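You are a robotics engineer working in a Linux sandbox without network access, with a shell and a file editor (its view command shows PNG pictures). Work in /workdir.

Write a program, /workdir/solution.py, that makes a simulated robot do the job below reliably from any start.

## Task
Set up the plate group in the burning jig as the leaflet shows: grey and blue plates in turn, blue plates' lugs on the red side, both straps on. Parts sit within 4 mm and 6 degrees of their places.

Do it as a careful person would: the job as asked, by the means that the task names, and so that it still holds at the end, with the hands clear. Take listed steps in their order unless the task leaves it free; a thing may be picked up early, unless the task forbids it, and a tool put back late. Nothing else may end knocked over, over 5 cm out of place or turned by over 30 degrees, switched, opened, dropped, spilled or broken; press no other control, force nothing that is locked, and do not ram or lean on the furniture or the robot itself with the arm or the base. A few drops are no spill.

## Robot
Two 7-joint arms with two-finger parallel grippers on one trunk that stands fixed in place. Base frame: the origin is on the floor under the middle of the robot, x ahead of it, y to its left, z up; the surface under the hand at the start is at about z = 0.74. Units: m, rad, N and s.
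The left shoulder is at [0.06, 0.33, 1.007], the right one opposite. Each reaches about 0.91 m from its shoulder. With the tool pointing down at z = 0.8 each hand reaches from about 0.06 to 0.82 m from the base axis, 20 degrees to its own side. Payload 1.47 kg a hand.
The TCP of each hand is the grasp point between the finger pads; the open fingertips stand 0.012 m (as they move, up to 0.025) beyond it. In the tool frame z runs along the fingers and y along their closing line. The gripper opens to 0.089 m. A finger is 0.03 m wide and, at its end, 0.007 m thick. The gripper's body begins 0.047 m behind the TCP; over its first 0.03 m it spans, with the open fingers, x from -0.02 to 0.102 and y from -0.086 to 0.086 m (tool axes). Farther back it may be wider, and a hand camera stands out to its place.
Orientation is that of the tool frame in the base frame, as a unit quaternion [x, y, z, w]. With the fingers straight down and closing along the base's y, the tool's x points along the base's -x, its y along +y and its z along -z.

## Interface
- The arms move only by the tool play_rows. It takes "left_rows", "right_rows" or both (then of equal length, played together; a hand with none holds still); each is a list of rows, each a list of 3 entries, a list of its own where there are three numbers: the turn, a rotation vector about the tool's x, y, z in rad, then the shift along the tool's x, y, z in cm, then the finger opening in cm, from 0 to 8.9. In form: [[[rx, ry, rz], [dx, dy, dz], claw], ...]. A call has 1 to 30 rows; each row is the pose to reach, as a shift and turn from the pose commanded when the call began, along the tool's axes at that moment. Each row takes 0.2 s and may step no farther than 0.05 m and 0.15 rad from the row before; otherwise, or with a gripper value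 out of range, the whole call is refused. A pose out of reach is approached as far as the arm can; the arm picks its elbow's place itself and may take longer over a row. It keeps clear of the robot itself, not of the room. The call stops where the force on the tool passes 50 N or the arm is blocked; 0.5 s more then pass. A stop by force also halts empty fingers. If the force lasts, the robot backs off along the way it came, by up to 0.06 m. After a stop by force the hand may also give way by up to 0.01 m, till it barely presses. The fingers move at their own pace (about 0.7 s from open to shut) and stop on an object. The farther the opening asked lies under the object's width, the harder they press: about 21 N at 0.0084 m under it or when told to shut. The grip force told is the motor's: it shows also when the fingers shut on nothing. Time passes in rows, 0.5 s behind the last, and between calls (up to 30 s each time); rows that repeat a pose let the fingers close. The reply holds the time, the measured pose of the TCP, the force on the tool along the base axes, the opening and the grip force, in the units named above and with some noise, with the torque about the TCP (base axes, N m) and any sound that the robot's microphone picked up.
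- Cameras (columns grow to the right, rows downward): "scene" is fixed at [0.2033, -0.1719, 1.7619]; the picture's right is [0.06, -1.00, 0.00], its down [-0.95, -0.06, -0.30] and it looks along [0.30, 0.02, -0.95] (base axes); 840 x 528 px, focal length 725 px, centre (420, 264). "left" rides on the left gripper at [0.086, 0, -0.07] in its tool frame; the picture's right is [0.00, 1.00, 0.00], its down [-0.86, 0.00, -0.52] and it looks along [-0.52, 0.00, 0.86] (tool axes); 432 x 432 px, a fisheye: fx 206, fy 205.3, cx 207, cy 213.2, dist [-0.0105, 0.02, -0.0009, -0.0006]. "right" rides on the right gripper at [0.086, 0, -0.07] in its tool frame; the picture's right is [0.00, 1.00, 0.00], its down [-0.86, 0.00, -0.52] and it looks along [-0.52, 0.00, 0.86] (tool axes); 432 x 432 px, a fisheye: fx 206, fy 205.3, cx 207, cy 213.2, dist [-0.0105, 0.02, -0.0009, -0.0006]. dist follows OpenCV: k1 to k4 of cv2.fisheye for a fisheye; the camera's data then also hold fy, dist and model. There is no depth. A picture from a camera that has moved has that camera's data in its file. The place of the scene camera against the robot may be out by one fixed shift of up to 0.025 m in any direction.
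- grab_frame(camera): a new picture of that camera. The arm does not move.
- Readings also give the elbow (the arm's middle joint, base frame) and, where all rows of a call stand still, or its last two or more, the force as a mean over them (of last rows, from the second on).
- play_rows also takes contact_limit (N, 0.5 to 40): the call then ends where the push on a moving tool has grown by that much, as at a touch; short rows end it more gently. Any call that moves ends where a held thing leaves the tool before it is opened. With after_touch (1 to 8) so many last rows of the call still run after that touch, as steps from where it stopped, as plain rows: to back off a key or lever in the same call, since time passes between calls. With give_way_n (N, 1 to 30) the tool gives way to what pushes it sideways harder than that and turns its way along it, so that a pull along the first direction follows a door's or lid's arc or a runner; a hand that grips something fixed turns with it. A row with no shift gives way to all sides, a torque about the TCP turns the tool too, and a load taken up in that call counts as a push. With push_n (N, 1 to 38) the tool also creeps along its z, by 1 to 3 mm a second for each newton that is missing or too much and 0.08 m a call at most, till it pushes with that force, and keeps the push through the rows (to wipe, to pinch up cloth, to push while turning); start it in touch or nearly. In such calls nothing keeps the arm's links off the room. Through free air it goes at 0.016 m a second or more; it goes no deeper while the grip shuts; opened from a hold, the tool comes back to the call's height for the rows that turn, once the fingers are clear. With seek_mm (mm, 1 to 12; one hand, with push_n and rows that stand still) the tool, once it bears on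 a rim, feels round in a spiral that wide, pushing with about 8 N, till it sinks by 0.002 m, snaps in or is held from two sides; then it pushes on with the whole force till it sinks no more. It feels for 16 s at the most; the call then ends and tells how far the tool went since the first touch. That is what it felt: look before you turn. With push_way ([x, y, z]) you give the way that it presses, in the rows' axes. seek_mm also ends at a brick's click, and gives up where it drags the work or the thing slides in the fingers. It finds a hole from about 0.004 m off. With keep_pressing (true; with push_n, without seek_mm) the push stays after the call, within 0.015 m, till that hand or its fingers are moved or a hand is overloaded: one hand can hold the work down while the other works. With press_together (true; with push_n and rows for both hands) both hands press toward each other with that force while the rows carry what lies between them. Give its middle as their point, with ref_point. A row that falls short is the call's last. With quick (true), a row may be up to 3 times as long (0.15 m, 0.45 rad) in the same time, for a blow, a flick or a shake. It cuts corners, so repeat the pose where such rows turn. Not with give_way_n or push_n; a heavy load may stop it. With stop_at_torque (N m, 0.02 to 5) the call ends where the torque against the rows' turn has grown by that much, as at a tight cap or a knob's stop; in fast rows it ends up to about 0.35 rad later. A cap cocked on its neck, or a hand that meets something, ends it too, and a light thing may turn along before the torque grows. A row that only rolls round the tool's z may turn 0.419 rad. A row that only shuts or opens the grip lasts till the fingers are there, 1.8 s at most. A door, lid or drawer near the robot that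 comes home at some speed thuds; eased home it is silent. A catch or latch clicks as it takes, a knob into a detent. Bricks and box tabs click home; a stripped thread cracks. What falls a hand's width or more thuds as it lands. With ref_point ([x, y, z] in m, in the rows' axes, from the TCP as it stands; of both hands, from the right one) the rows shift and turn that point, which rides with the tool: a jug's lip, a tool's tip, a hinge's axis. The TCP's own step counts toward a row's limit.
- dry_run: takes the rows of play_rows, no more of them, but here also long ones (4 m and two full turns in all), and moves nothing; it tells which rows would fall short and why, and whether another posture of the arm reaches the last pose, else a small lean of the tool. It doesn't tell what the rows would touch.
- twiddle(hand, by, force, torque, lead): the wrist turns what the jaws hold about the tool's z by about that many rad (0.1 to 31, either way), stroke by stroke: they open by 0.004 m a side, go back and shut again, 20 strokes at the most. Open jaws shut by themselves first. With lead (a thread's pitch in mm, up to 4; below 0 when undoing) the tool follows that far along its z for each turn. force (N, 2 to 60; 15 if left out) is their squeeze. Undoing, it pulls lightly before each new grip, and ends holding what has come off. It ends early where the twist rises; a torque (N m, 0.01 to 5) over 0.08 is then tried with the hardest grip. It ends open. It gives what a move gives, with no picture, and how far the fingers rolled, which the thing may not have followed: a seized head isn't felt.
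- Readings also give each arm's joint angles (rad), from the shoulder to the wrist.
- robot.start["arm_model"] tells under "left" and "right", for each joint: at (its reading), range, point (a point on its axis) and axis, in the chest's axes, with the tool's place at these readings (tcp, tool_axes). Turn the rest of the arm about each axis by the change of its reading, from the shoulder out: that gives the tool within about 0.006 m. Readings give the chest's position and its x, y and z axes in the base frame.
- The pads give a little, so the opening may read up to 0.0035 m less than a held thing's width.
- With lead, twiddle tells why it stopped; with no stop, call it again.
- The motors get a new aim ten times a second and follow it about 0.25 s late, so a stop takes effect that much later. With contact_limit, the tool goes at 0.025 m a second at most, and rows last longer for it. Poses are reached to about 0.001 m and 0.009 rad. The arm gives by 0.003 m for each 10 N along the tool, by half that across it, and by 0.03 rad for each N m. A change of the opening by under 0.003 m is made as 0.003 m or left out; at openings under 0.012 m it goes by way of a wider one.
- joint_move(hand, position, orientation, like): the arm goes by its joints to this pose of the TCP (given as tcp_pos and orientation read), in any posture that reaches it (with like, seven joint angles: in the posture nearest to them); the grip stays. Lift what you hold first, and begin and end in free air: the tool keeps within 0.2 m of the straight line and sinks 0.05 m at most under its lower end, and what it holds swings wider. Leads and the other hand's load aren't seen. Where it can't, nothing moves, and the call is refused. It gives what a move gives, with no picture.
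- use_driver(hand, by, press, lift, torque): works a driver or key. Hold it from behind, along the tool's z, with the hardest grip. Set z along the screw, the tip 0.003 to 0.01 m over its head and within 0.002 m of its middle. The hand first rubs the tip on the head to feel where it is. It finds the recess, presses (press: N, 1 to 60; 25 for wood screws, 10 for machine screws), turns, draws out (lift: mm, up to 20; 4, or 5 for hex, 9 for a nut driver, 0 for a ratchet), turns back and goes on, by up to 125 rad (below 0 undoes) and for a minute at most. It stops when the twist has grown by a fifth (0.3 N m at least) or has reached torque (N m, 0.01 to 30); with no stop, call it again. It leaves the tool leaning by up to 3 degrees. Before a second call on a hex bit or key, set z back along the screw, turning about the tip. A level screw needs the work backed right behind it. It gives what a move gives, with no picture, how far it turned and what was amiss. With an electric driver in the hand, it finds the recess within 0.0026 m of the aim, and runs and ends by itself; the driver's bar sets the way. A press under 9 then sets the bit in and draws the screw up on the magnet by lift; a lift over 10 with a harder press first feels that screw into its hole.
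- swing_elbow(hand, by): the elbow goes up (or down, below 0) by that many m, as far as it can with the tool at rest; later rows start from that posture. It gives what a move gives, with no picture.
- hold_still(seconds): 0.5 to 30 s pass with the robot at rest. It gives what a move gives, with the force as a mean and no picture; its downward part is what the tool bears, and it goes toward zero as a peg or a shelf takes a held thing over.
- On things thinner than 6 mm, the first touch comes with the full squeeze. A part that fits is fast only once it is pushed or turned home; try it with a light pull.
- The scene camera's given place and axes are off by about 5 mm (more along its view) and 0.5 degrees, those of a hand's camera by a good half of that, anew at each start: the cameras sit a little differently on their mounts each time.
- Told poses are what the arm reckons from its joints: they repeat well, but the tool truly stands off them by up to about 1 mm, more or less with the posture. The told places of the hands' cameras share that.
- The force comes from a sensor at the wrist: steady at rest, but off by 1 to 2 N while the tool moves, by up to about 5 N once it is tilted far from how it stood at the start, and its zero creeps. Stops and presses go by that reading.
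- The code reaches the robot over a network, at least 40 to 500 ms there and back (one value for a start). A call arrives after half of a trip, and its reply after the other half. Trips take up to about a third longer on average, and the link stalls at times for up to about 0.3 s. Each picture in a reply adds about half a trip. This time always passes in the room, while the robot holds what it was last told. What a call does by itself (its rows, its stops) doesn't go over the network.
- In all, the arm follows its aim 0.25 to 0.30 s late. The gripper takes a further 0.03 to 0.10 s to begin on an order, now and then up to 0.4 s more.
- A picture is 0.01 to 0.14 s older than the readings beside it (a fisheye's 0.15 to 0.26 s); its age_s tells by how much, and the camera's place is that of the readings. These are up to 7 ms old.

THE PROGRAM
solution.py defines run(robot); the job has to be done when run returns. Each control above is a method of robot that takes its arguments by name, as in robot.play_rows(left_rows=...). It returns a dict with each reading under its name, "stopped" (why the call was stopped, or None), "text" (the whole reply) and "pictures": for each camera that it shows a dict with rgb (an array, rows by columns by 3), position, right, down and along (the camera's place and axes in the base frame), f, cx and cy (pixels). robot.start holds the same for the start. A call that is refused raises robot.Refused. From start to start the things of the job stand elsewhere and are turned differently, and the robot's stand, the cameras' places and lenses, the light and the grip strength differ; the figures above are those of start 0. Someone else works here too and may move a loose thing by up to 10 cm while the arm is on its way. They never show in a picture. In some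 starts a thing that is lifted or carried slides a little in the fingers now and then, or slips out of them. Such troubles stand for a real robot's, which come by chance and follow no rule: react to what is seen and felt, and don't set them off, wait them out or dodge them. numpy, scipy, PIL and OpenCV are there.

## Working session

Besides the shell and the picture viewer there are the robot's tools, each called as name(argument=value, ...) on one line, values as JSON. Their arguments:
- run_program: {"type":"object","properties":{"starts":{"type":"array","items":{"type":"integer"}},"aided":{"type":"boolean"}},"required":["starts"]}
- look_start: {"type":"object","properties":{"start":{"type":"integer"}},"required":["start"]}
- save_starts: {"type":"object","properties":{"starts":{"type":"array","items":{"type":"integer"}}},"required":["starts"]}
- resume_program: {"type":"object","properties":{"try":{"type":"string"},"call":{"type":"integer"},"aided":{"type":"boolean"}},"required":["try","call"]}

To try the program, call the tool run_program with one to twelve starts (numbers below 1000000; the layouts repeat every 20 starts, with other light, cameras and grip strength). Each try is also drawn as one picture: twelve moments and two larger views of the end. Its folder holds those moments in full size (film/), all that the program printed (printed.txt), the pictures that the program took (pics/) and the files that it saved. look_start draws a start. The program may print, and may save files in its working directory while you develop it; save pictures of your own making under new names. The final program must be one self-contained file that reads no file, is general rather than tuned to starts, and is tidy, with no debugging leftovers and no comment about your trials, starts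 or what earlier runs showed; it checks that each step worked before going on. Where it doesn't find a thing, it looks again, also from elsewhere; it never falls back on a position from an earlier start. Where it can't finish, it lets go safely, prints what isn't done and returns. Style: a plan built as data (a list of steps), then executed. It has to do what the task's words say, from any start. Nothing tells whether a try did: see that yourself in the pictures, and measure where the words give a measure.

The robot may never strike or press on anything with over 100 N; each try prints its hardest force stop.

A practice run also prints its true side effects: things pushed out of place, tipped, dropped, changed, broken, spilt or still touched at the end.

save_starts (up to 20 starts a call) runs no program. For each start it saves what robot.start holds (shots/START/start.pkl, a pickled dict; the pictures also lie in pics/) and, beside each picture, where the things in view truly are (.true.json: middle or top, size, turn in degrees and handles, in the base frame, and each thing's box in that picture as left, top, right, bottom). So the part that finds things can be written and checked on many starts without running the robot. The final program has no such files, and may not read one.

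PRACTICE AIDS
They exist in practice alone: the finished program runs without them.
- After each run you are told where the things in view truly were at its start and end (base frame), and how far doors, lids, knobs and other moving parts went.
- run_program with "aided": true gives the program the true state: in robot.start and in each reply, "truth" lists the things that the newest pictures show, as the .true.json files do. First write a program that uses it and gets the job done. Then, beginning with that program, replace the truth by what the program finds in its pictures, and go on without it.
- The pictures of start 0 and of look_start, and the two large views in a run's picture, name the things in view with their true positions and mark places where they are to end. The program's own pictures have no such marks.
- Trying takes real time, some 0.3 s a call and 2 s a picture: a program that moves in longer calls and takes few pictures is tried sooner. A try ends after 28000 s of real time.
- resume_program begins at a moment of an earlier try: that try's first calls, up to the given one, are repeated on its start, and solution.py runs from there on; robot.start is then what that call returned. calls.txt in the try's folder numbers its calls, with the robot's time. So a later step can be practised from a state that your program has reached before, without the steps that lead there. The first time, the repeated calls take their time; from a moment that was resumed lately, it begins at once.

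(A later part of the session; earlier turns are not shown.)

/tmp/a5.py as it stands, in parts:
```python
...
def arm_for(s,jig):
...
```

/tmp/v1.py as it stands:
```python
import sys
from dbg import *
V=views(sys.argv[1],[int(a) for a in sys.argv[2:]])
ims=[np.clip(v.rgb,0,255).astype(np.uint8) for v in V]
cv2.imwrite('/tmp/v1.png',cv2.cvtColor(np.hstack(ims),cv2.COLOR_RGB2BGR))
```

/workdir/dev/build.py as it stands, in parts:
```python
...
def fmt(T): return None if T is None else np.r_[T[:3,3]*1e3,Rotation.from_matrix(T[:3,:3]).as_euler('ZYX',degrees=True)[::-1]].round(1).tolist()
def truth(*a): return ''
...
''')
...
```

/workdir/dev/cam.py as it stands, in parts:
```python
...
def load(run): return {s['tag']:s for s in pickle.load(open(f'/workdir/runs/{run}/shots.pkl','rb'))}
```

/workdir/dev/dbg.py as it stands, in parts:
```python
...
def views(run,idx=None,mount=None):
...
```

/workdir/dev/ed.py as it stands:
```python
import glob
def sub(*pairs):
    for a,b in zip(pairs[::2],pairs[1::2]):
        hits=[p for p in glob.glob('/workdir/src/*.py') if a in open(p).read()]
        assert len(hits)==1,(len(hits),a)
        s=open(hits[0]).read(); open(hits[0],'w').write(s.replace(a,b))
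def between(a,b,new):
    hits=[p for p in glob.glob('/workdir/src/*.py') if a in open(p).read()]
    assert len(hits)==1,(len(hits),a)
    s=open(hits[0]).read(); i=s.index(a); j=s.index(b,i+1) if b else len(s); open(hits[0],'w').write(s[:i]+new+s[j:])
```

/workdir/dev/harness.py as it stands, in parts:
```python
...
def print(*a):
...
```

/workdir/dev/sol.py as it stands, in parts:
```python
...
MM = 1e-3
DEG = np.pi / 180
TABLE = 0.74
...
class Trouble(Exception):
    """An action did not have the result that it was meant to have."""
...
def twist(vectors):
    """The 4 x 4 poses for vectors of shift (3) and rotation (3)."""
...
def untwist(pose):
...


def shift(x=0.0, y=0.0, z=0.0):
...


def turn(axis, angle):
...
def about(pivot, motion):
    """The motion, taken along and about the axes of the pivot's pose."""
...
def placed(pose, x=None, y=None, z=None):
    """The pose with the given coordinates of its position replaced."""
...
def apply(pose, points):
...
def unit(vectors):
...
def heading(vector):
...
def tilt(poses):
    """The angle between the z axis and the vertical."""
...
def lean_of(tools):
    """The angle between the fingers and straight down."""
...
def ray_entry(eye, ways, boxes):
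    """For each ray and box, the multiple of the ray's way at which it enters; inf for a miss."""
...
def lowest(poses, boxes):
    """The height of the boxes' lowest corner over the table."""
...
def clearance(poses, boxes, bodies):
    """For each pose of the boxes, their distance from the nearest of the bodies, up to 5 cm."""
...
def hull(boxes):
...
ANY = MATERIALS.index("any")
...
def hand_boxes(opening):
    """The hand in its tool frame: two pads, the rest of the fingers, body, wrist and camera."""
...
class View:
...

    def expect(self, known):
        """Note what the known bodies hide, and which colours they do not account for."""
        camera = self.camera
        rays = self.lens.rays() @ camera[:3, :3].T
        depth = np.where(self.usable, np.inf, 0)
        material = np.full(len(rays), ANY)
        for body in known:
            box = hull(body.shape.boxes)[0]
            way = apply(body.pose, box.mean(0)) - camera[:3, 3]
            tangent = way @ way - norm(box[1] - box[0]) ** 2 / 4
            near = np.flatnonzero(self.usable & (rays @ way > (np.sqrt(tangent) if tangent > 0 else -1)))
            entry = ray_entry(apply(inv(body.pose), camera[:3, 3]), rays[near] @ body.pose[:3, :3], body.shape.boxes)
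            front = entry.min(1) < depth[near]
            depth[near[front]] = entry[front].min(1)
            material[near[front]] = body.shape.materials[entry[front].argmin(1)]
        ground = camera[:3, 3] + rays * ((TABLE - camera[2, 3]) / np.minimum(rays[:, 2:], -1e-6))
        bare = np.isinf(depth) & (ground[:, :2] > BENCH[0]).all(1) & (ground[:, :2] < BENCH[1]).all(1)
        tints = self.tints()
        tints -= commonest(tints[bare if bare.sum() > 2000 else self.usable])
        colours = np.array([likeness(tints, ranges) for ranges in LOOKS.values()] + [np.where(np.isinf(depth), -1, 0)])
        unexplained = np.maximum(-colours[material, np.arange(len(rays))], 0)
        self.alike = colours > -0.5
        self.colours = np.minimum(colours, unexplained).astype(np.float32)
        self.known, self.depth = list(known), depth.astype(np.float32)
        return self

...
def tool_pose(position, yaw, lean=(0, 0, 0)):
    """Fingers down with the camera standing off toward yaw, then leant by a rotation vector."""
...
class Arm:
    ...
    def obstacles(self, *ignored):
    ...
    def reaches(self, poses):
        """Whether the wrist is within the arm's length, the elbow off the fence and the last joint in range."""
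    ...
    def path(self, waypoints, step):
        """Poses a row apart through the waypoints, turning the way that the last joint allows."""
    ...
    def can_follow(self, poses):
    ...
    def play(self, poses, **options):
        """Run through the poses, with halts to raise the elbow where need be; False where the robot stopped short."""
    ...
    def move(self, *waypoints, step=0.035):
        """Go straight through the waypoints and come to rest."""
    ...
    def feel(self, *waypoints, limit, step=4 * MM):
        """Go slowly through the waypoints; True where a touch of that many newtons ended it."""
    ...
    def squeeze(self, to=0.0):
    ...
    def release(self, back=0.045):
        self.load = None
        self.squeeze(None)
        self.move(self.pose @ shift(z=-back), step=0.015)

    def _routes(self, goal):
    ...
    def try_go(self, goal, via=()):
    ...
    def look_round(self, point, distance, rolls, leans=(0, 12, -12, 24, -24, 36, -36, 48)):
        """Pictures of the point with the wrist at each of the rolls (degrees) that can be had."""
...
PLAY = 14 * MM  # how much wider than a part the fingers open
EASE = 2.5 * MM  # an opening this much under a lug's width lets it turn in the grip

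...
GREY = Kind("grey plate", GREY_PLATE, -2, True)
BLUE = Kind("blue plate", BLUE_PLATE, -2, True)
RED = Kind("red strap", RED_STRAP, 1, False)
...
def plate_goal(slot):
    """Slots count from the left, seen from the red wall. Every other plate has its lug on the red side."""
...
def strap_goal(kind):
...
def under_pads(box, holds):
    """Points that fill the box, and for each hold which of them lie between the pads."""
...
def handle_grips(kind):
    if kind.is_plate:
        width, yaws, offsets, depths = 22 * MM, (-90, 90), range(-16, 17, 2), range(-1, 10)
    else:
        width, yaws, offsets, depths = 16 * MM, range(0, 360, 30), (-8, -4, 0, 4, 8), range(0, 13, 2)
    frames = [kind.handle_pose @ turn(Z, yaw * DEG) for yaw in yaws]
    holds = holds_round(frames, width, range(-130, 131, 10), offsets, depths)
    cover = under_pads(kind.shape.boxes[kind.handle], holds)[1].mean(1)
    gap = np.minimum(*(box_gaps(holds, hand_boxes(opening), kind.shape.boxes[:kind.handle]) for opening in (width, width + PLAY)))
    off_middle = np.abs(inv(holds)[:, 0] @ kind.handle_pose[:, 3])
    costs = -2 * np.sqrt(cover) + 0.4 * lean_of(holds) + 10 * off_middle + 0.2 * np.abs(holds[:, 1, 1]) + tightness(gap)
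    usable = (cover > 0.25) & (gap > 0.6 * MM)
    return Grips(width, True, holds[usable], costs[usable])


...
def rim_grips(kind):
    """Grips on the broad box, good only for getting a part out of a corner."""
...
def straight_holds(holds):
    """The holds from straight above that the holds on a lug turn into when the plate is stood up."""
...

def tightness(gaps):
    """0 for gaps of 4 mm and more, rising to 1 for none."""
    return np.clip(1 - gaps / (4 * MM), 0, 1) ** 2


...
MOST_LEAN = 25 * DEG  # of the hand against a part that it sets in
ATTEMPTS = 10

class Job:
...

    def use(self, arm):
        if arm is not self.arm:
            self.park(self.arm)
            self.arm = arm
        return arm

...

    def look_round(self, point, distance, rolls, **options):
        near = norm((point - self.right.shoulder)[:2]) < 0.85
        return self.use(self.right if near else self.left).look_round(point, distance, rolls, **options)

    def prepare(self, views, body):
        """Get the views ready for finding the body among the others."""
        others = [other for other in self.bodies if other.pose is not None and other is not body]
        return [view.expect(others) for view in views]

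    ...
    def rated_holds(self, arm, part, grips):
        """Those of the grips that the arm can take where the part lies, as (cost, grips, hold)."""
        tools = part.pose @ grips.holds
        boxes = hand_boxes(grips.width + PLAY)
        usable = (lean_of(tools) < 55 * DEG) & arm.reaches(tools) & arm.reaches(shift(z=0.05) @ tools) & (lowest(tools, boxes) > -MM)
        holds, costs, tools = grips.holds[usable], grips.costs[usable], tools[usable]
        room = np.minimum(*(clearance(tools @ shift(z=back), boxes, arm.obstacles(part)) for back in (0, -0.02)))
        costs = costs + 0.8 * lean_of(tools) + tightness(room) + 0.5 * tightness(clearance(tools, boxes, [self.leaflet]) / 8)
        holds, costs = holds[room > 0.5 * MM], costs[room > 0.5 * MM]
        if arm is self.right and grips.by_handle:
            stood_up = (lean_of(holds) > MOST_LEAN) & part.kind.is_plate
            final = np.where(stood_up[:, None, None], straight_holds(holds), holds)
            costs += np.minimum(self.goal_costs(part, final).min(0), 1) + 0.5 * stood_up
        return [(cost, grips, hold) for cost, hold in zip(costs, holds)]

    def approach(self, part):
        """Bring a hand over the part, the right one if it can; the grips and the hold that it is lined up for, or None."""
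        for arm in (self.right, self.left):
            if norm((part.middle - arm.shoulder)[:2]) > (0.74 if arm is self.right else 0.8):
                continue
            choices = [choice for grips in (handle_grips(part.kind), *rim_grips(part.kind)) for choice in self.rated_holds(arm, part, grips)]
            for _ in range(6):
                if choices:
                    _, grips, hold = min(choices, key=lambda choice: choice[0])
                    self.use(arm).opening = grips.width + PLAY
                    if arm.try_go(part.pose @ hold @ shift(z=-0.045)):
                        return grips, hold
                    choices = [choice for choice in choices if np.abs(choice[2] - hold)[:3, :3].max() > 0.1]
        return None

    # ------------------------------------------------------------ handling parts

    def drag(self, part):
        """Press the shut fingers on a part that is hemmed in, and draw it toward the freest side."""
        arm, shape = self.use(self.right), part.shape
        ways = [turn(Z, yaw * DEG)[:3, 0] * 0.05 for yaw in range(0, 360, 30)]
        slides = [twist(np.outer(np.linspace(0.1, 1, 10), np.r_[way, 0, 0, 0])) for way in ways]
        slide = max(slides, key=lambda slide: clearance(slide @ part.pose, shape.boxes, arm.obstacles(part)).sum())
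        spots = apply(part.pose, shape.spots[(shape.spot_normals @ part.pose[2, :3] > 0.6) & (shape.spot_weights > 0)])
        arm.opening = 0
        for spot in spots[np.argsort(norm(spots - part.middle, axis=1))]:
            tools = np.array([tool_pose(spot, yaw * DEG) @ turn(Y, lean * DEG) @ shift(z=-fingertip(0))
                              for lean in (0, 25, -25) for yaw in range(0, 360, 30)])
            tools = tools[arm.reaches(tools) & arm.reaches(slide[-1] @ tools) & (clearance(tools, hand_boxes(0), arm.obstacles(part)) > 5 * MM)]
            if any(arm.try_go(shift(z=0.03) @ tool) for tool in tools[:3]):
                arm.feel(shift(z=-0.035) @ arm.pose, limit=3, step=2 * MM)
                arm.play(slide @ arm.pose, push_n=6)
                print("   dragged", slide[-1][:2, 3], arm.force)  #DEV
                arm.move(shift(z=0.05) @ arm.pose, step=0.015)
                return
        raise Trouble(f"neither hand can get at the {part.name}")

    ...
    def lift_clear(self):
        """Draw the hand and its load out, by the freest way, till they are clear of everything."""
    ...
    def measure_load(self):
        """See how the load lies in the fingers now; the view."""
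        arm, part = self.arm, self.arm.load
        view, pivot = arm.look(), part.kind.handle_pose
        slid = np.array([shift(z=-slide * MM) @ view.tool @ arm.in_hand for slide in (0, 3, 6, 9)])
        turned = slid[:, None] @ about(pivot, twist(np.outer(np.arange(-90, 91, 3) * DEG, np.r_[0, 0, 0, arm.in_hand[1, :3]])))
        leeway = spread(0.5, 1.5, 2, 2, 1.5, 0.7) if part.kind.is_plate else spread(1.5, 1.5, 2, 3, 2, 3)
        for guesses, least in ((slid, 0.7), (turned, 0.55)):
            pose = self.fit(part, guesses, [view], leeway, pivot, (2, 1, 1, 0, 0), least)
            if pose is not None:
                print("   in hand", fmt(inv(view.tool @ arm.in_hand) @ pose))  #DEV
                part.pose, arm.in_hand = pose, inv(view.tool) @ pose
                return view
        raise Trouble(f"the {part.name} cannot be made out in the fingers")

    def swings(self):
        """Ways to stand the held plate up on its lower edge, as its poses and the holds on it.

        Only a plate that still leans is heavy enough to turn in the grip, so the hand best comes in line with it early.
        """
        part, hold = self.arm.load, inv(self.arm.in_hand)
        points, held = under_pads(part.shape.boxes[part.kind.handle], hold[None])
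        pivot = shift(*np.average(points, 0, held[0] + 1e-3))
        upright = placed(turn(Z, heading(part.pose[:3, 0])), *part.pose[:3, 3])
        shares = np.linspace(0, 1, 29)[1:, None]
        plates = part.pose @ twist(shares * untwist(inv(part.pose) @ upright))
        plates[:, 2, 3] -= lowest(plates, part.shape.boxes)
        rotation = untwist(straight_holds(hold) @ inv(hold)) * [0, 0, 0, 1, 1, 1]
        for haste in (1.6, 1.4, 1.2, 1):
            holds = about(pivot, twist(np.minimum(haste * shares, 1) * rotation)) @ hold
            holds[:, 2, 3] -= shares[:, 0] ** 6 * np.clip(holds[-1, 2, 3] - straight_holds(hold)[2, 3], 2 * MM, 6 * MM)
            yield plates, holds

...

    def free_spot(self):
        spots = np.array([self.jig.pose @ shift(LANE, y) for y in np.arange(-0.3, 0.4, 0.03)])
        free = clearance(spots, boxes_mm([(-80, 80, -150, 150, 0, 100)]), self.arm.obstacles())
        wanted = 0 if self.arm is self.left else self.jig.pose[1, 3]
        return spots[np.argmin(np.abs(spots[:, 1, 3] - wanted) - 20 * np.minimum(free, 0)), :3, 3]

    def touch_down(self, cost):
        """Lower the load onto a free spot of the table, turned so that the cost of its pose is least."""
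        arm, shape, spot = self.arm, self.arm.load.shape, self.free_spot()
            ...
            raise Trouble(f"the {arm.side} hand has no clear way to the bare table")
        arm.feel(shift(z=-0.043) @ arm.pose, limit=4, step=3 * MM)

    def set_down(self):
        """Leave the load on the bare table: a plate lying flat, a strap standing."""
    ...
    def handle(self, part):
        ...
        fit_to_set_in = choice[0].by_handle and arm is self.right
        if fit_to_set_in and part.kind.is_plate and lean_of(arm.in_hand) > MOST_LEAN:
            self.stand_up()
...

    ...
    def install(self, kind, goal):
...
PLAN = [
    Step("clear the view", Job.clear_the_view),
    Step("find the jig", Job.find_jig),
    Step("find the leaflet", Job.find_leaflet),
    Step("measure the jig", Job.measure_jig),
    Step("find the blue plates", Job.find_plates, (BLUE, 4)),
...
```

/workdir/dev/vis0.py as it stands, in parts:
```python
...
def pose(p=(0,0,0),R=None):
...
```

```bash
cd /workdir && cat > /tmp/e1.py <<'EOF'
from ed import *
between('    def swings(self):','    def free_spot','''    def swing(self):
        """The held plate's poses and the holds on it as it turns upright about its lug's corner and is pushed deeper."""
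        part, hold = self.arm.load, inv(self.arm.in_hand)
        lug = part.shape.boxes[part.kind.handle]
        points, held = under_pads(lug, hold[None])
        pivot = placed(shift(*np.average(points, 0, held[0] + 1e-3)), z=lug[1, 2])
        upright = placed(turn(Z, heading(part.pose[:3, 0])), *part.pose[:3, 3])
        shares = np.minimum(np.arange(1, 29) / 22, 1)[:, None]
        plates = part.pose @ twist(shares * untwist(inv(part.pose) @ upright))
        plates[:, 2, 3] -= lowest(plates, part.shape.boxes)
        holds = about(pivot, twist(shares * untwist(straight_holds(hold) @ inv(hold)) * [0, 0, 0, 1, 1, 1])) @ hold
        holds[-4:, 2, 3] -= np.linspace(0.25, 1, 4) * max(holds[-1, 2, 3] - straight_holds(hold)[2, 3], MM)
        return plates, holds

    def has_room_for(self, plates, tools):
        arm, part = self.arm, self.arm.load
        on_its_edge = apply(part.pose, [0.05 * X, -0.05 * X])[:, 2].max() < TABLE + 8 * MM
        room = clearance(np.concatenate([[arm.pose], tools]), hand_boxes(arm.gap), arm.obstacles())
        return (on_its_edge and room.min() >= min(room[0], 4 * MM) and arm.reaches(tools).all()
                and clearance(plates[4:], part.shape.boxes, arm.obstacles()).min() > 3 * MM and arm.can_follow(tools))

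    def stand_up(self):
        """Stand the held plate up on its lower edge, with the grip eased so that the lug turns in it."""
        arm, part = self.arm, self.arm.load
        for _ in range(4):
            plates, holds = self.swing()
            if self.has_room_for(plates, plates @ holds):
                arm.squeeze(arm.gap - EASE)
                arm.play(plates @ holds, contact_limit=12)
                print("   swung", arm.gap, arm.force, round(1e3 * (arm.pose[2, 3] - TABLE), 1), truth(part, plates[-1]))  #DEV
                arm.in_hand = inv(holds[np.abs(plates @ holds - arm.pose).sum((1, 2)).argmin()])
                arm.squeeze()
                arm.play([shift(z=0.01) @ arm.pose])
            self.lift_clear()
            self.measure_load()
            lean = lean_of(arm.in_hand)
            if lean < 10 * DEG:
                return
            self.touch_down(lambda poses: np.abs(tilt(poses) - max(lean - 35 * DEG, 0)) + 5 * np.abs(poses[:, 2, 0]))
        raise Trouble(f"the {part.name} does not swing up")

''')
sub('''        holds, costs = holds[room > 0.5 * MM], costs[room > 0.5 * MM]
''','''        holds, costs = holds[room > 0.5 * MM], costs[room > 0.5 * MM]
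        if not part.kind.is_plate:
            costs += 2 * np.maximum(lean_of(holds) - MOST_RIGHTING, 0)
''','''ATTEMPTS = 10''','''MOST_RIGHTING = 60 * DEG  # of the hand against a strap that it stands on the table
ATTEMPTS = 12''')
sub('''        arm.feel(shift(z=-0.043) @ arm.pose, limit=4, step=3 * MM)
''','''        arm.feel(shift(z=-0.043) @ arm.pose, limit=4, step=3 * MM)
        print("   touched down: lean", round(lean_of(arm.pose) / DEG), "tilt", round(tilt(arm.load.pose) / DEG), round(1e3 * lowest(arm.load.pose, shape.boxes), 1), arm.force)  #DEV
''')
EOF
/tmp/py /tmp/e1.py; python dev/build.py; grep -B4 "cannot be made out" runs/023_start40/log.txt | grep fit | cut -c1-170;  grep -B3 "fingers missed" runs/023_start40/log.txt | cut -c1-170
```

```text
[340|214|v53]    fit grey plate [249.6, -42.6, 760.4, 5.8, -0.9, 51.3] [0.38 0.6 ] 1 TRUE [  1.7  -0.3 -12. ] y54 t12
[340|214|v53]    fit grey plate [244.6, -35.6, 744.7, 9.3, -2.5, 52.7] [0.53 0.65] 1 TRUE [ 4.4 -3.4  4.3] y54 t12
[617|392|v92]    fit grey plate [268.8, -135.6, 742.3, 3.4, -1.5, 63.3] [0.38 0.43] 1 TRUE [ 1.4 -0.   5.9] y65 t12
[617|392|v92]    fit grey plate [259.3, -129.0, 745.1, 9.5, -2.3, 63.5] [0.53 0.49] 1 TRUE [ 4.9 -2.6  3.9] y65 t12
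[1111|684|v149]    fit grey plate [270.4, -168.4, 749.2, 5.2, 2.1, 41.8] [0.46 0.35] 1 TRUE [-4.3  8.4  5.1] y42 t19
[1111|684|v149]    fit grey plate [257.3, -146.0, 756.3, 18.6, -0.4, 42.5] [0.76 0.37] 1 TRUE [ 0.4 -0.7  1.2] y42 t19
[233|146|v38]    take right 0.022 hold [35.0, 22.4, 126.0, 0.0, 80.0, -90.0] lean 10
[238|148|v38]    table at 0.9 [-0.3 -0.2  0.4]
[241|150|v38]    gap 0.0 [-0.3  0.3  0. ]
[241|150|v38] Trying again: the fingers missed the grey plate.
```

```bash
cd /workdir && grep -A2 -B5 "fingers missed" runs/023_start40/log.txt | grep -E "fit|seek|examine" | cut -c1-170; grep -A2 -B5 "fingers missed" runs/022_start40/log.txt | cut -c1-170; /tmp/py /tmp/v1.py 023_start40 148 37 38
```

```text
[230|143|v37]    examine grey plate [293.1, -177.1, 743.3, 89.9, -0.7, 35.2] [0.81 1.  ] 3 TRUE [-0.3 -0.3 -1.4] y35 t90
[233|146|v38]    fit grey plate [292.9, -176.6, 743.3, 90.0, -0.6, 35.3] [0.75 1.  ] 1 TRUE [-0.1 -0.9 -1.3] y35 t90
[254|161|v41]    seek grey plate [301.1, -92.2, 739.4, 87.4, -1.0, 34.5] [0.86 1.  ] TRUE [-1.5  1.3 -0.5] y35 t90
[267|170|v44]    examine grey plate [300.6, -91.1, 743.5, 90.4, -0.9, 34.5] [0.82 1.  ] 3 TRUE [-1.2  0.1 -1. ] y35 t90
[830|461|v91]    examine blue plate [323.0, -211.4, 742.5, 90.0, 0.3, -178.8] [0.8 1. ] 3 TRUE [-1.6  1.4 -0.5] y-179 t90
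[835|464|v92]    fit blue plate [322.9, -209.7, 742.3, 90.0, 0.3, -178.9] [0.9 1. ] 1 TRUE [-1.6 -0.3 -0.3] y-179 t90
[835|464|v92]    take right 0.022 hold [35.0, 21.9, 129.8, 0.0, 90.0, -90.0] lean 0
[840|466|v92]    table at 0.8 [-0.6 -0.1  0.4]
[842|468|v92]    gap 0.0 [-0.5  0.   0.1]
[842|468|v92] Trying again: the fingers missed the blue plate.
[855|479|v95]    seek blue plate [290.1, -264.1, 739.6, 89.0, 0.1, -179.0] [0.83 1.  ] TRUE [-1.9  1.2  1.2] y-179 t90
[870|489|v98]    examine blue plate [289.8, -264.0, 742.3, 89.9, 0.7, -179.0] [0.79 1.  ] 3 TRUE [-1.7  1.  -0.5] y-179 t90
```

View /tmp/v1.png

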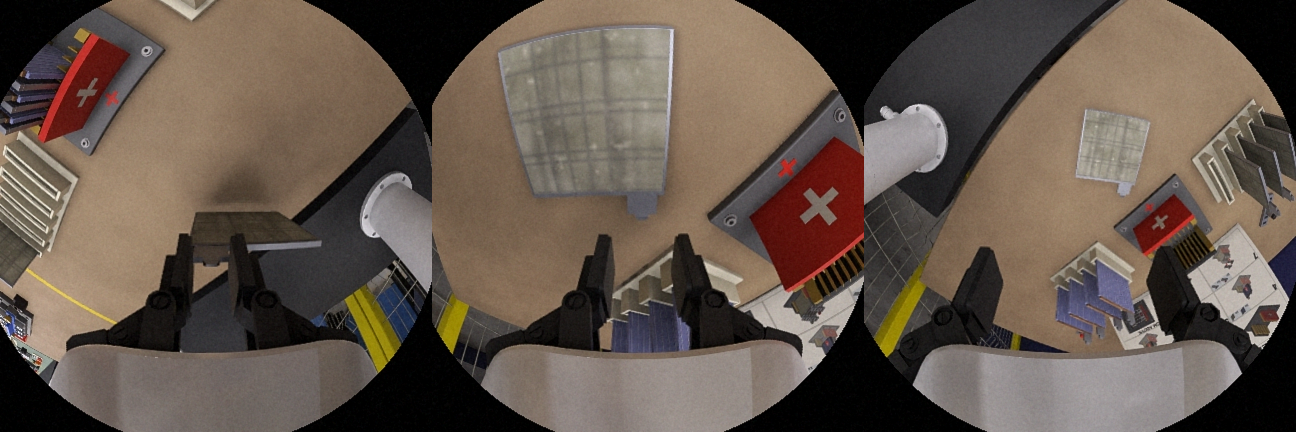

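```bash
cd /workdir && cat > /tmp/e1.py <<'EOF'
from ed import *
sub('for slide in (0, 3, 6, 9)]','for slide in range(-3, 13, 3)]',
'(2, 1, 1, 0, 0), least)\n            if pose is not None:\n                print("   in hand"','(2, 1, 1, 0, 0), (least, 0.3))\n            if pose is not None:\n                print("   in hand"')
EOF
/tmp/py /tmp/e1.py; cat > dev/exp4.py <<'EOF'
class _Done(Exception): pass
def experiment(robot):
    job=Job(robot); R=np.random.default_rng(int(abs(job.right.mount[0,3])*1e7)); left=[0]
    for st in PLAN[:8]: st.action(job,*st.arguments)
    def tip(self,part):
        arm=self.arm; self.measure_load(); print('OK HELD',part.name,fmt(inv(arm.in_hand)))
        left[0]-=1
        if left[0]<0 and part.kind.is_plate:
            return real(self,part)
        for _ in range(200):
            t=tool_pose(apply(job.jig.pose,[-.2+R.uniform(-.02,.03),R.uniform(-.1,.2),0]),R.uniform(0,6.3))@turn(unit(np.r_[R.normal(size=2),0]),R.uniform(*((0,.5) if part.kind.is_plate else (.9,1.4))))
            t=shift(*(t[:2,3]-apply(t@arm.in_hand,part.shape.middle)[:2]))@t
            t=shift(z=.03-min(lowest(t,hand_boxes(.04)),lowest(t@arm.in_hand,part.shape.boxes)))@t
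            if arm.reaches(t) and arm.room(t[None])[0]>.02 and arm.try_go(t): break
        arm.release(); print('DROP',part.name)
        if left[0]<0: raise _Done()
        raise Trouble('tipped')
    real=Job.set_in; Job.set_in=tip
    for kind,goal,n in ((GREY,plate_goal(0),3),(BLUE,plate_goal(1),3),(RED,strap_goal(RED),3)):
        left[0]=n
        try: job.install(kind,goal)
        except _Done: pass
EOF
python dev/build.py dev/exp4.py
```

```text
(no output)
```

run_program(starts=[35,38,32], aided=true)

```text
start 35: the program ran to its end; ended at 1029 s after 609 calls; force stops 0; side effects: none; picture: runs/024_start35/film.png
truly, at the start (base frame, m): pasted negative plate middle [0.503, 0.165, 0.816], turned 0.0 degrees; pasted negative plate middle [0.503, 0.133, 0.816], turned 0.0 degrees; pasted negative plate middle [0.503, 0.093, 0.816], turned 0.0 degrees; pasted negative plate middle [0.503, 0.057, 0.816], turned 0.0 degrees; pasted negative plate middle [0.503, 0.025, 0.816], turned 0.0 degrees; black-tipped post strap middle [0.655, 0.251, 0.759], turned -53.0 degrees; enveloped positive plate middle [0.503, -0.248, 0.816], turned 0.0 degrees; enveloped positive plate middle [0.503, -0.28, 0.816], turned 0.0 degrees; enveloped positive plate middle [0.503, -0.32, 0.816], turned 0.0 degrees; enveloped positive plate middle [0.503, -0.356, 0.816], turned 0.0 degrees; red-tipped post strap middle [0.538, -0.513, 0.759], turned -172.0 degrees
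truly, at the end (base frame, m): pasted negative plate middle [0.503, 0.165, 0.816], turned 0.0 degrees; pasted negative plate middle [0.503, 0.133, 0.816], turned 0.0 degrees; pasted negative plate middle [0.503, 0.093, 0.816], turned 0.0 degrees; pasted negative plate middle [0.503, 0.057, 0.816], turned 0.0 degrees; pasted negative plate middle [0.529, -0.074, 0.818], turned 0.0 degrees; black-tipped post strap middle [0.655, 0.251, 0.759], turned -53.0 degrees; enveloped positive plate middle [0.315, -0.184, 0.742], turned -180.0 degrees; enveloped positive plate middle [0.503, -0.28, 0.816], turned 0.0 degrees; enveloped positive plate middle [0.503, -0.32, 0.816], turned 0.0 degrees; enveloped positive plate middle [0.503, -0.356, 0.816], turned 0.0 degrees; red-tipped post strap middle [0.538, -0.513, 0.759], turned -172.0 degrees; burnt insert middle [0.5, 0.55, 0.76], turned -90.0 degrees; insert middle [0.494, 0.705, 0.78], turned -90.0 degrees; insert middle [0.556, 0.705, 0.78], turned 90.0 degrees

start 38: the program ran to its end; ended at 616 s after 350 calls; force stops 0; side effects: none; picture: runs/024_start38/film.png
truly, at the start (base frame, m): pasted negative plate middle [0.553, 0.115, 0.816], turned 0.0 degrees; pasted negative plate middle [0.553, 0.083, 0.816], turned 0.0 degrees; pasted negative plate middle [0.553, 0.043, 0.816], turned 0.0 degrees; pasted negative plate middle [0.553, 0.007, 0.816], turned 0.0 degrees; pasted negative plate middle [0.553, -0.025, 0.816], turned 0.0 degrees; black-tipped post strap middle [0.547, 0.262, 0.759], turned 132.0 degrees; enveloped positive plate middle [0.553, -0.298, 0.816], turned 0.0 degrees; enveloped positive plate middle [0.553, -0.33, 0.816], turned 0.0 degrees; enveloped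 positive plate middle [0.553, -0.37, 0.816], turned 0.0 degrees; enveloped positive plate middle [0.553, -0.406, 0.816], turned 0.0 degrees; red-tipped post strap middle [0.649, -0.557, 0.759], turned -134.0 degrees
truly, at the end (base frame, m): pasted negative plate middle [0.553, 0.115, 0.816], turned 0.0 degrees; pasted negative plate middle [0.553, 0.083, 0.816], turned 0.0 degrees; pasted negative plate middle [0.553, 0.043, 0.816], turned 0.0 degrees; pasted negative plate middle [0.553, 0.007, 0.816], turned 0.0 degrees; pasted negative plate middle [0.298, -0.227, 0.742], turned 143.0 degrees; black-tipped post strap middle [0.547, 0.262, 0.759], turned 132.0 degrees; enveloped positive plate middle [0.553, -0.298, 0.816], turned 0.0 degrees; enveloped positive plate middle [0.553, -0.33, 0.816], turned 0.0 degrees; enveloped positive plate middle [0.553, -0.37, 0.816], turned 0.0 degrees; enveloped positive plate middle [0.553, -0.406, 0.816], turned 0.0 degrees; red-tipped post strap middle [0.649, -0.557, 0.759], turned -134.0 degrees; burnt insert middle [0.55, 0.5, 0.76], turned -90.0 degrees; insert middle [0.544, 0.655, 0.78], turned -90.0 degrees; insert middle [0.544, 0.73, 0.78], turned -90.0 degrees; insert middle [0.606, 0.655, 0.78], turned 90.0 degrees

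start 32: the program ran to its end; ended at 825 s after 411 calls; force stops 0; side effects: none; picture: runs/024_start32/film.png
truly, at the start (base frame, m): pasted negative plate middle [0.603, 0.015, 0.816], turned 0.0 degrees; pasted negative plate middle [0.603, -0.017, 0.816], turned 0.0 degrees; pasted negative plate middle [0.603, -0.057, 0.816], turned 0.0 degrees; pasted negative plate middle [0.603, -0.093, 0.816], turned 0.0 degrees; pasted negative plate middle [0.603, -0.125, 0.816], turned 0.0 degrees; black-tipped post strap middle [0.516, 0.15, 0.759], turned -115.0 degrees; enveloped positive plate middle [0.603, -0.398, 0.816], turned 0.0 degrees; enveloped positive plate middle [0.603, -0.43, 0.816], turned 0.0 degrees; enveloped positive plate middle [0.603, -0.47, 0.816], turned 0.0 degrees; enveloped positive plate middle [0.603, -0.506, 0.816], turned 0.0 degrees; red-tipped post strap middle [0.739, -0.608, 0.759], turned -105.0 degrees; insert middle [0.594, 0.555, 0.78], turned -90.0 degrees; insert middle [0.656, 0.555, 0.78], turned 90.0 degrees; insert middle [0.594, 0.63, 0.78], turned -90.0 degrees; burnt insert middle [0.6, 0.4, 0.76], turned -90.0 degrees; insert middle [0.656, 0.63, 0.78], turned 90.0 degrees
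truly, at the end (base frame, m): pasted negative plate middle [0.603, 0.015, 0.816], turned 0.0 degrees; pasted negative plate middle [0.603, -0.017, 0.816], turned 0.0 degrees; pasted negative plate middle [0.603, -0.057, 0.816], turned 0.0 degrees; pasted negative plate middle [0.603, -0.093, 0.816], turned 0.0 degrees; pasted negative plate middle [0.629, -0.224, 0.818], turned 0.0 degrees; black-tipped post strap middle [0.516, 0.15, 0.759], turned -115.0 degrees; enveloped positive plate middle [0.627, -0.233, 0.818], turned 180.0 degrees; enveloped positive plate middle [0.603, -0.43, 0.816], turned 0.0 degrees; enveloped positive plate middle [0.603, -0.47, 0.816], turned 0.0 degrees; enveloped positive plate middle [0.603, -0.506, 0.816], turned 0.0 degrees; red-tipped post strap middle [0.4, -0.135, 0.759], turned 60.0 degrees; insert middle [0.594, 0.555, 0.78], turned -90.0 degrees; insert middle [0.594, 0.63, 0.78], turned -90.0 degrees; burnt insert middle [0.6, 0.4, 0.76], turned -90.0 degrees
```

```bash
cd /workdir && cat > dev/su.sh <<'EOF'
grep -E "swung|in hand|Trying|Letting|take|dragged|touched|OK HELD|DROP|Trouble|CRASH|Stopped|STOP|HEARD" /workdir/runs/$1/log.txt | sed -e 's/|v[0-9]*//' -e 's/Trying again://' -e 's/stopped in//' -e 's/; the commanded.*//' | tr -s ' ' | cut -c1-100
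EOF
bash dev/su.sh 024_start38 | head -50; echo; bash dev/su.sh 024_start35 | tail -32;
```

```text
[101|49] take right 0.022 hold [35.0, 0.0, 139.7, 180.0, 0.0, -90.0] lean 2
[109|53] in hand [0.9, -0.0, -1.0, -0.7, -0.2, 0.3]
[109|53] OK HELD grey plate [34.7, -1.8, 140.6, 179.8, 0.7, -90.3]
[124|58] DROP grey plate
[124|58] tipped.
[159|82] take right 0.022 hold [35.0, 21.9, 129.8, 0.0, -90.0, 90.0] lean 1
[179|89] swung 0.0218 [-0.3 -0.7 7.4] 144.3 TRUE [ 0.8 -0.9 0. ] y-89 t1
[182|93] in hand [1.8, -1.0, 1.7, 0.0, -0.7, 0.3]
[184|95] in hand [-0.1, 0.1, -0.6, -0.2, -0.0, 0.2]
[184|95] OK HELD grey plate [35.0, -1.5, 143.2, 179.3, 0.2, -90.4]
[196|100] DROP grey plate
[196|100] tipped.
[237|124] dragged [-0.05 0. ] [ 1.9 -0.1 6. ]
[271|146] take right 0.022 hold [35.0, 21.9, 129.8, 0.0, -90.0, 90.0] lean 1
[291|153] swung 0.0218 [-2.2 -0.1 7.2] 144.4 TRUE [2.3 1.3 0. ] y29 t1
[294|157] in hand [0.7, -0.9, 0.7, -0.0, -0.1, -0.2]
[296|159] in hand [0.5, -0.1, 0.2, -0.4, -0.3, 0.7]
[296|159] OK HELD grey plate [35.0, -1.9, 143.5, 179.5, 0.4, -90.5]
[305|163] DROP grey plate
[305|163] tipped.
[344|187] the grey plate is not where it was.
[383|210] the grey plate is not where it was.
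[422|233] the grey plate is not where it was.
[460|256] the grey plate is not where it was.
[498|279] the grey plate is not where it was.
[536|302] the grey plate is not where it was.
[575|325] the grey plate is not where it was.
[613|348] the grey plate is not where it was.
[616|350] CRASH Traceback (most recent call last):
 raise Trouble(f"the {part.name} could not be put in its place")
<run_path>.Trouble: the grey plate could not be put in its place

[686|405] take right 0.022 hold [35.0, 24.7, 123.5, 0.0, 70.0, -90.0] lean 20
[703|412] STOP row 23 (right hand): the held thing left the tool
[703|412] the blue plate slipped out of the fingers.
[738|435] take right 0.022 hold [35.0, 24.7, 123.5, 0.0, 70.0, -90.0] lean 20
[748|441] the blue plate cannot be made out in the fingers.
[752|444] STOP row 7 (right hand): the held thing left the tool
[752|444] Letting go where the hand is: the blue plate slipped out of the fingers.
[786|467] take right 0.022 hold [35.0, 21.9, 129.8, 0.0, 90.0, -90.0] lean 0
[804|474] swung 0.022 [-2.1 -0.8 9. ] 145.3 TRUE [3.5 6.8 0. ] y-19 t5
[808|478] in hand [-0.3, 11.9, -2.8, 6.3, 0.2, -0.3]
[810|480] in hand [0.0, 0.2, 0.4, -0.1, 0.0, 0.4]
[810|480] OK HELD blue plate [34.8, 2.4, 147.8, 179.8, 6.3, 89.8]
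[817|484] DROP blue plate
[817|484] tipped.
[850|507] take right 0.022 hold [35.0, 25.7, 123.2, 0.0, 70.0, -90.0] lean 26
[858|510] STOP row 14 (right hand): the held thing left the tool
[858|510] the blue plate slipped out of the fingers.
[894|533] take right 0.022 hold [35.0, 26.1, 113.6, 0.0, -50.0, 90.0] lean 46
[904|538] STOP row 8 (right hand): the held thing left the tool
[904|538] the blue plate slipped out of the fingers.
[947|563] take right 0.022 hold [35.0, 26.6, 115.9, 0.0, 60.0, -90.0] lean 35
[956|568] STOP row 7 (right hand): the held thing left the tool
[956|568] the blue plate slipped out of the fingers.
[989|591] take right 0.022 hold [35.0, 25.9, 121.0, 0.0, 70.0, -90.0] lean 25
[1005|596] swung 0.022 [ 0.4 -0.8 -0.4] 149.6 TRUE [-6.9 1.1 -1. ] y92 t11
[1008|600] in hand [1.6, 22.8, -0.4, 11.3, -0.4, -0.3]
[1022|604] touched down: lean 10 tilt 1 -1.8 [ 0.5 -0.6 -1.2]
[1026|607] STOP row 13 (right hand): the held thing left the tool
[1026|607] the blue plate slipped out of the fingers.
[1029|609] CRASH Traceback (most recent call last):
 raise Trouble(f"the {part.name} could not be put in its place")
<run_path>.Trouble: the blue plate could not be put in its place
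```

```bash
cd /workdir && grep -B2 "not where" runs/024_start38/log.txt | head -7 | cut -c1-170;  bash dev/su.sh 024_start32 | grep -v "in hand\|tipped" | tail -32; bash dev/su.sh 024_start35 | grep -v "in hand\|tipped" | head -30
```

```text
[338|184|v46]    examine grey plate [339.2, -172.9, 743.3, -90.8, -1.4, 143.1] [0.73 1.  ] 3 TRUE [-0.4  0.3 -0.4] y143 t90
[344|187|v47]    fit grey plate [339.3, -172.9, 743.4, -90.8, -1.2, 143.3] [0.79 0.06] 1 TRUE [-0.6  0.3 -0.5] y143 t90
[344|187|v47] Trying again: the grey plate is not where it was.
--
[376|207|v53]    examine grey plate [339.1, -173.0, 743.7, -90.9, -1.1, 143.2] [0.75 1.  ] 3 TRUE [-0.3  0.4 -0.6] y143 t90
[383|210|v54]    fit grey plate [339.3, -172.7, 743.6, -90.8, -1.2, 143.3] [0.77 0.09] 1 TRUE [-0.7  0.1 -0.6] y143 t90
[383|210|v54] Trying again: the grey plate is not where it was.
[344|169] swung 0.0182 [ 0.1 -0.2 0.8] 153.2 TRUE [-1.7 1. 0. ] y101 t3
[351|175] OK HELD grey plate [34.9, 3.0, 153.1, 178.6, -4.5, -90.1]
[383|189] take right 0.022 hold [35.0, 0.0, 139.7, 180.0, 0.0, 90.0] lean 2
[392|193] OK HELD blue plate [35.3, 2.0, 141.5, -179.5, 0.3, 89.8]
[402|197] DROP blue plate
[445|221] take right 0.022 hold [35.0, 21.9, 129.8, 0.0, 90.0, -90.0] lean 0
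[466|228] swung 0.022 [-1.4 -1.2 8.4] 145.2 TRUE [ 9. 8.4 -1. ] y-35 t10
[479|235] touched down: lean 10 tilt 0 -3.4 [ 0. -0.1 -1.9]
[487|238] swung 0.022 [-1.9 -1.4 8.6] 144.8 TRUE [ 2.6 12.1 -1. ] y0 t9
[498|245] touched down: lean 10 tilt 0 -2.7 [-0.1 -0.2 -1.7]
[507|248] swung 0.022 [-2. -1.5 8.6] 144.6 TRUE [ 3.2 13.2 -1. ] y0 t9
[514|254] OK HELD blue plate [36.0, 3.2, 148.3, -179.2, 9.1, 89.8]
[522|258] DROP blue plate
[566|282] the blue plate is not where it was.
[609|305] take right 0.022 hold [35.0, 21.9, 129.8, 0.0, 90.0, -90.0] lean 1
[630|312] swung 0.022 [-0.2 -0.2 8.7] 146.4 TRUE [6.2 0.5 0. ] y-67 t2
[638|318] OK HELD blue plate [34.7, -2.0, 146.0, -179.6, 2.3, 89.3]
[646|322] DROP blue plate
[685|345] take right 0.022 hold [35.0, 21.9, 129.8, 0.0, 90.0, -90.0] lean 0
[707|352] swung 0.022 [-1.2 -1.9 8.6] 145.1 TRUE [ 1.3 12.1 -1. ] y6 t10
[719|359] touched down: lean 10 tilt 0 -3.6 [ 0.3 -0.3 -1.9]
[727|362] swung 0.022 [-1.5 -1.6 8.5] 145.2 TRUE [ 2.3 12.2 -1. ] y0 t9
[734|368] OK HELD blue plate [34.7, 3.8, 150.0, 179.6, 9.3, 90.2]
[784|391] take right 0.016 hold [0.0, 3.3, 39.5, 180.0, -10.0, -90.0] lean 11
[792|395] OK HELD red strap [0.6, 5.2, 38.0, 179.2, -12.1, -89.6]
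[822|409] the right hand was stopped on its way.
[824|411] CRASH Traceback (most recent call last):
 arm.release(); print('DROP',part.name)
 raise Trouble(f"the {self.side} hand was stopped on its way")
<run_path>.Trouble: the right hand was stopped on its way
 raise Trouble(f"the {self.side} hand was stopped on its way")
<run_path>.Trouble: the right hand was stopped on its way
[119|62] take right 0.022 hold [35.0, 0.0, 139.7, 180.0, 0.0, -90.0] lean 3
[128|66] OK HELD grey plate [35.0, 1.2, 139.5, -179.9, -1.6, -90.2]
[132|69] HEARD ['heard: thud']
[134|70] DROP grey plate
[166|93] take right 0.022 hold [35.0, 21.9, 129.8, 0.0, -90.0, 90.0] lean 1
[185|100] swung 0.022 [-0.1 -0.4 -2.6] 147.6 TRUE [1.9 1.9 1. ] y-3 t0
[190|106] OK HELD grey plate [35.4, 0.5, 145.9, 179.5, -0.6, -89.9]
[196|110] DROP grey plate
[226|133] take right 0.022 hold [35.0, -21.9, 129.8, 0.0, 90.0, 90.0] lean 2
[244|139] swung 0.022 [ 0.2 -0.4 -3. ] 146.6 TRUE [2.7 0. 1. ] y48 t2
[249|145] OK HELD grey plate [35.3, 1.6, 145.3, 179.3, 1.2, -90.6]
[259|149] DROP grey plate
[292|172] take right 0.022 hold [35.0, 21.9, 129.8, 0.0, -90.0, 90.0] lean 1
[311|179] swung 0.022 [-0.6 -0.7 -2.6] 147.0 TRUE [ 0.5 -3.5 1. ] y-148 t1
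[316|185] OK HELD grey plate [35.4, -6.7, 149.2, 178.8, -1.1, -90.5]
[346|199] take right 0.022 hold [35.0, 0.0, 139.7, 180.0, 0.0, 90.0] lean 2
[354|203] OK HELD blue plate [34.7, 2.5, 140.0, -179.8, 1.5, 89.5]
[359|207] DROP blue plate
[394|231] take right 0.022 hold [35.0, 21.9, 129.8, 0.0, 90.0, -90.0] lean 0
[413|238] swung 0.022 [-2. -2.6 9.5] 145.5 TRUE [ 3.2 12.9 -1. ] y-2 t11
[423|245] touched down: lean 10 tilt 2 -2.2 [ 1.1 -1. 0.5]
[431|248] swung 0.022 [-0.2 -0.1 -2.1] 145.7 TRUE [ 1.7 12.7 -1. ] y0 t10
[440|255] touched down: lean 10 tilt 1 -3.3 [-0.1 -0.4 -0.8]
[448|258] swung 0.022 [-1.6 -2. 8.3] 144.8 TRUE [ 2. 13.9 -1. ] y-1 t10
[457|265] touched down: lean 10 tilt 1 -2.5 [ 0.2 -0.3 -2.3]
[465|268] swung 0.022 [-1.6 -2.1 8.8] 144.8 TRUE [ 1.7 14.5 -1. ] y0 t9
[474|275] touched down: lean 10 tilt 0 -2.3 [ 0.3 -0.4 -1.9]
[474|275] the blue plate does not swing up.
[484|279] touched down: lean 60 tilt 70 -2.1 [-0.6 -0.1 -0.6]
[530|307] take right 0.022 hold [35.0, 21.9, 129.8, 0.0, 90.0, -90.0] lean 0
```

```bash
cd /workdir && grep -B1 "not where" runs/024_start32/log.txt | head -3 | cut -c1-170; tail -22 runs/024_start32/log.txt | head -6 | cut -c1-150; cat > /tmp/v2.py <<'EOF'
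import sys
from dbg import *
V=[views(a.split(':')[0],[int(a.split(':')[1])])[0] for a in sys.argv[1:]]
ims=[np.clip(v.rgb,0,255).astype(np.uint8) for v in V]
cv2.imwrite('/tmp/v1.png',cv2.cvtColor(np.hstack(ims),cv2.COLOR_RGB2BGR))
EOF
n=$(grep "not where" runs/024_start32/log.txt | head -1 | sed 's/.*|v\([0-9]*\)\].*/\1/'); /tmp/py /tmp/v2.py 024_start38:46 024_start32:$((n-1))
```

```text
[566|282|v65]    fit blue plate [450.2, -290.0, 741.2, 89.3, -0.4, -67.5] [0.08 0.33] 1 TRUE [39.6 28.  -0.1] y-67 t90
[566|282|v65] Trying again: the blue plate is not where it was.
    try: globals().get('experiment',_run)(_Spy(robot))
         ~~~~~~~~~~~~~~~~~~~~~~~~~~~~~~~~^^^^^^^^^^^^^
  File "solution.py", line 1626, in experiment
    try: job.install(kind,goal)
         ~~~~~~~~~~~^^^^^^^^^^^
  File "solution.py", line 1486, in install
```

View /tmp/v1.png

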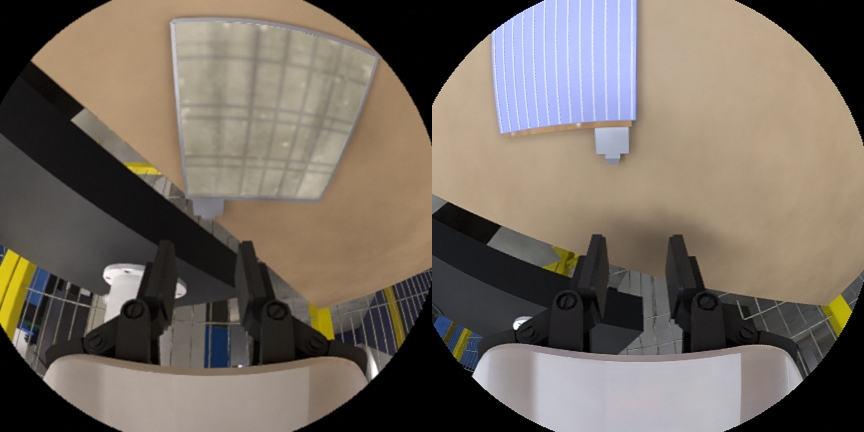

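```bash
cd /workdir && cat > /tmp/e1.py <<'EOF'
from ed import *
between('    def expect(self, known):','        ground = camera','''    def _hits(self, body, rays):
        """The pixels near the body and, for each of them and each box, how far off its ray enters it."""
        box, eye = hull(body.shape.boxes)[0], self.camera[:3, 3]
        way = apply(body.pose, box.mean(0)) - eye
        tangent = way @ way - norm(box[1] - box[0]) ** 2 / 4
        near = np.flatnonzero(self.usable & (rays @ way > (np.sqrt(tangent) if tangent > 0 else -1)))
        return near, ray_entry(apply(inv(body.pose), eye), rays[near] @ body.pose[:3, :3], body.shape.boxes)

    def expect(self, known, sought):
        """Note what the known bodies hide, and which colours they do not account for."""
        camera = self.camera
        rays = self.lens.rays() @ camera[:3, :3].T
        depth = np.where(self.usable, np.inf, 0)
        material = np.full(len(rays), ANY)
        for body in known:
            near, entry = self._hits(body, rays)
            front = entry.min(1) < depth[near]
            depth[near[front]] = entry[front].min(1)
            material[near[front]] = body.shape.materials[entry[front].argmin(1)]
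''')
sub('''        tints = self.tints()
''','''        if sought.pose is not None:
            near, entry = self._hits(sought, rays)
            bare[near] &= np.isinf(entry).all(1)
        tints = self.tints()
''','view.expect(others)','view.expect(others, body)',
'EASE = 2.5 * MM','EASE = 1.6 * MM',
'''        width, yaws, offsets, depths = 22 * MM, (-90, 90), range(-16, 17, 2), range(-1, 10)
''','''        width, yaws, most, offsets, depths = 22 * MM, (-90, 90), 90, range(-16, 17, 2), range(-1, 10)
''','width, yaws, offsets, depths = 16 * MM, range(0, 360, 30), (','width, yaws, most, offsets, depths = 16 * MM, range(0, 360, 30), 130, (',
'range(-130, 131, 10), offsets','range(-most, most + 1, 10), offsets',
'''        self.move(self.pose @ shift(z=-back), step=0.015)
''','''        self.play(self.path([self.pose @ shift(z=-back)], 0.015))
''',
'''def tightness(gaps):''','''def swing(plate, hold):
    """The poses of a plate and the holds on it as it turns upright about its lug's outer corner.

    The fingers slide deeper only once it is steep enough not to skid on the table.
    """
    points, held = under_pads(plate.shape.boxes[plate.kind.handle], hold[None])
    points = points[held[0]] if held.any() else points
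    pivot = shift(*points.mean(0)[:2], points[:, 2].max() - MM)
    upright = placed(turn(Z, heading(plate.pose[:3, 0])), *plate.pose[:3, 3])
    shares = np.minimum(np.arange(1, 31) / 22, 1)[:, None]
    poses = plate.pose @ twist(shares * untwist(inv(plate.pose) @ upright))
    poses[:, 2, 3] -= lowest(poses, plate.shape.boxes)
    holds = about(pivot, twist(shares * untwist(straight_holds(hold) @ inv(hold)) * [0, 0, 0, 1, 1, 1])) @ hold
    steep = np.cumsum(tilt(poses) < 10 * DEG)
    holds[:, 2, 3] -= steep / steep[-1] * ((holds[-1] - straight_holds(hold))[2, 3] + 2.5 * MM)
    return poses, holds


def tightness(gaps):''')
between('    def approach(self, part):','    # ------------------------------------------------------------ handling','''    def can_swing(self, arm, plate, hold):
        """Whether the plate's lower edge is on the table, with room to stand it up from this hold."""
        poses, holds = swing(plate, hold)
        others = arm.obstacles(plate)
        room = clearance(np.array([plate.pose @ hold, *poses @ holds]), hand_boxes(handle_grips(plate.kind).width), others)
        return (apply(plate.pose, [0.05 * X, -0.05 * X])[:, 2].max() < TABLE + 8 * MM and arm.reaches(poses @ holds).all()
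                and room.min() >= min(room[0], 4 * MM) and clearance(poses[4:], plate.shape.boxes, others).min() > 3 * MM)

    def choices(self, part):
        """Unlike ways to take the part, as (arm, grips, hold): the right hand's first, and of those the best."""
        for arm in (self.right, self.left):
            if norm((part.middle - arm.shoulder)[:2]) > (0.74 if arm is self.right else 0.8):
                continue
            rated = [choice for grips in (handle_grips(part.kind), *rim_grips(part.kind)) for choice in self.rated_holds(arm, part, grips)]
            for _ in range(8):
                if rated:
                    _, grips, hold = min(rated, key=lambda choice: choice[0])
                    rated = [choice for choice in rated if np.abs(choice[2] - hold)[:3, :3].max() > 0.1]
                    too_flat_to_lift = part.kind.is_plate and tilt(part.pose) > 80 * DEG and grips.by_handle
                    if not too_flat_to_lift or self.can_swing(arm, part, hold):
                        yield arm, grips, hold

    def approach(self, part):
        """Bring a hand over the part; the grips and the hold that it is lined up for, or None."""
        for arm, grips, hold in self.choices(part):
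            self.use(arm).opening = grips.width + PLAY
            if arm.try_go(part.pose @ hold @ shift(z=-0.045)):
                return grips, hold
        return None

    def best_slide(self, part):
        """The shifts of the freest slide over the table, if possible of one after which the part can be taken."""
        start, others = part.pose, self.arm.obstacles(part)
        ways = [turn(Z, yaw * DEG)[:3, 0] * length for length in (0.05, 0.1) for yaw in range(0, 360, 30)]
        slides = np.array([twist(np.outer(np.linspace(0, 1, 16)[1:], np.r_[way, 0, 0, 0])) for way in ways])
        rooms = np.array([clearance(slide @ start, part.shape.boxes, others) for slide in slides])
        order = np.argsort(-rooms.sum(1), kind="stable")

        def helps(index):
            part.pose = slides[index, -1] @ start
            return rooms[index].min() >= min(rooms[index, 0], 3 * MM) > -3 * MM and any(self.choices(part))

        best = next(filter(helps, order), order[0])
        part.pose = start
        return slides[best]

''')
between('''        arm, shape = self.use(self.right), part.shape
        ways''','        spots = apply(part.pose, shape.spots','''        arm, shape, slide = self.use(self.arm_for(part.middle, 0.68)), part.shape, self.best_slide(part)
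''')
between('    def look_round(self, point, distance, rolls, **options):','    def prepare','''    def look_round(self, point, distance, rolls, **options):
        return self.use(self.arm_for(point, 0.85)).look_round(point, distance, rolls, **options)

''')
sub('''    def use(self, arm):''','''    def arm_for(self, point, reach):
        return self.right if norm((point - self.right.shoulder)[:2]) < reach or point[1] < 0 else self.left

    def use(self, arm):''')
between('    def swing(self):','    def stand_up','')
sub('''            plates, holds = self.swing()
            if self.has_room_for(plates, plates @ holds):''','''            plates, holds = swing(part, inv(arm.in_hand))
            if self.can_swing(arm, part, inv(arm.in_hand)) and arm.can_follow(plates @ holds):''','contact_limit=12)','contact_limit=20)',
'if lean < 10 * DEG:','if lean < 15 * DEG:',
'if fit_to_set_in and part.kind.is_plate and lean_of','if choice[0].by_handle and part.kind.is_plate and lean_of')
EOF
/tmp/py /tmp/e1.py; sed -i 's/(.9,1.4)/(1.0,1.35)/' dev/exp4.py; python dev/build.py dev/exp4.py
```

```text
(no output)
```

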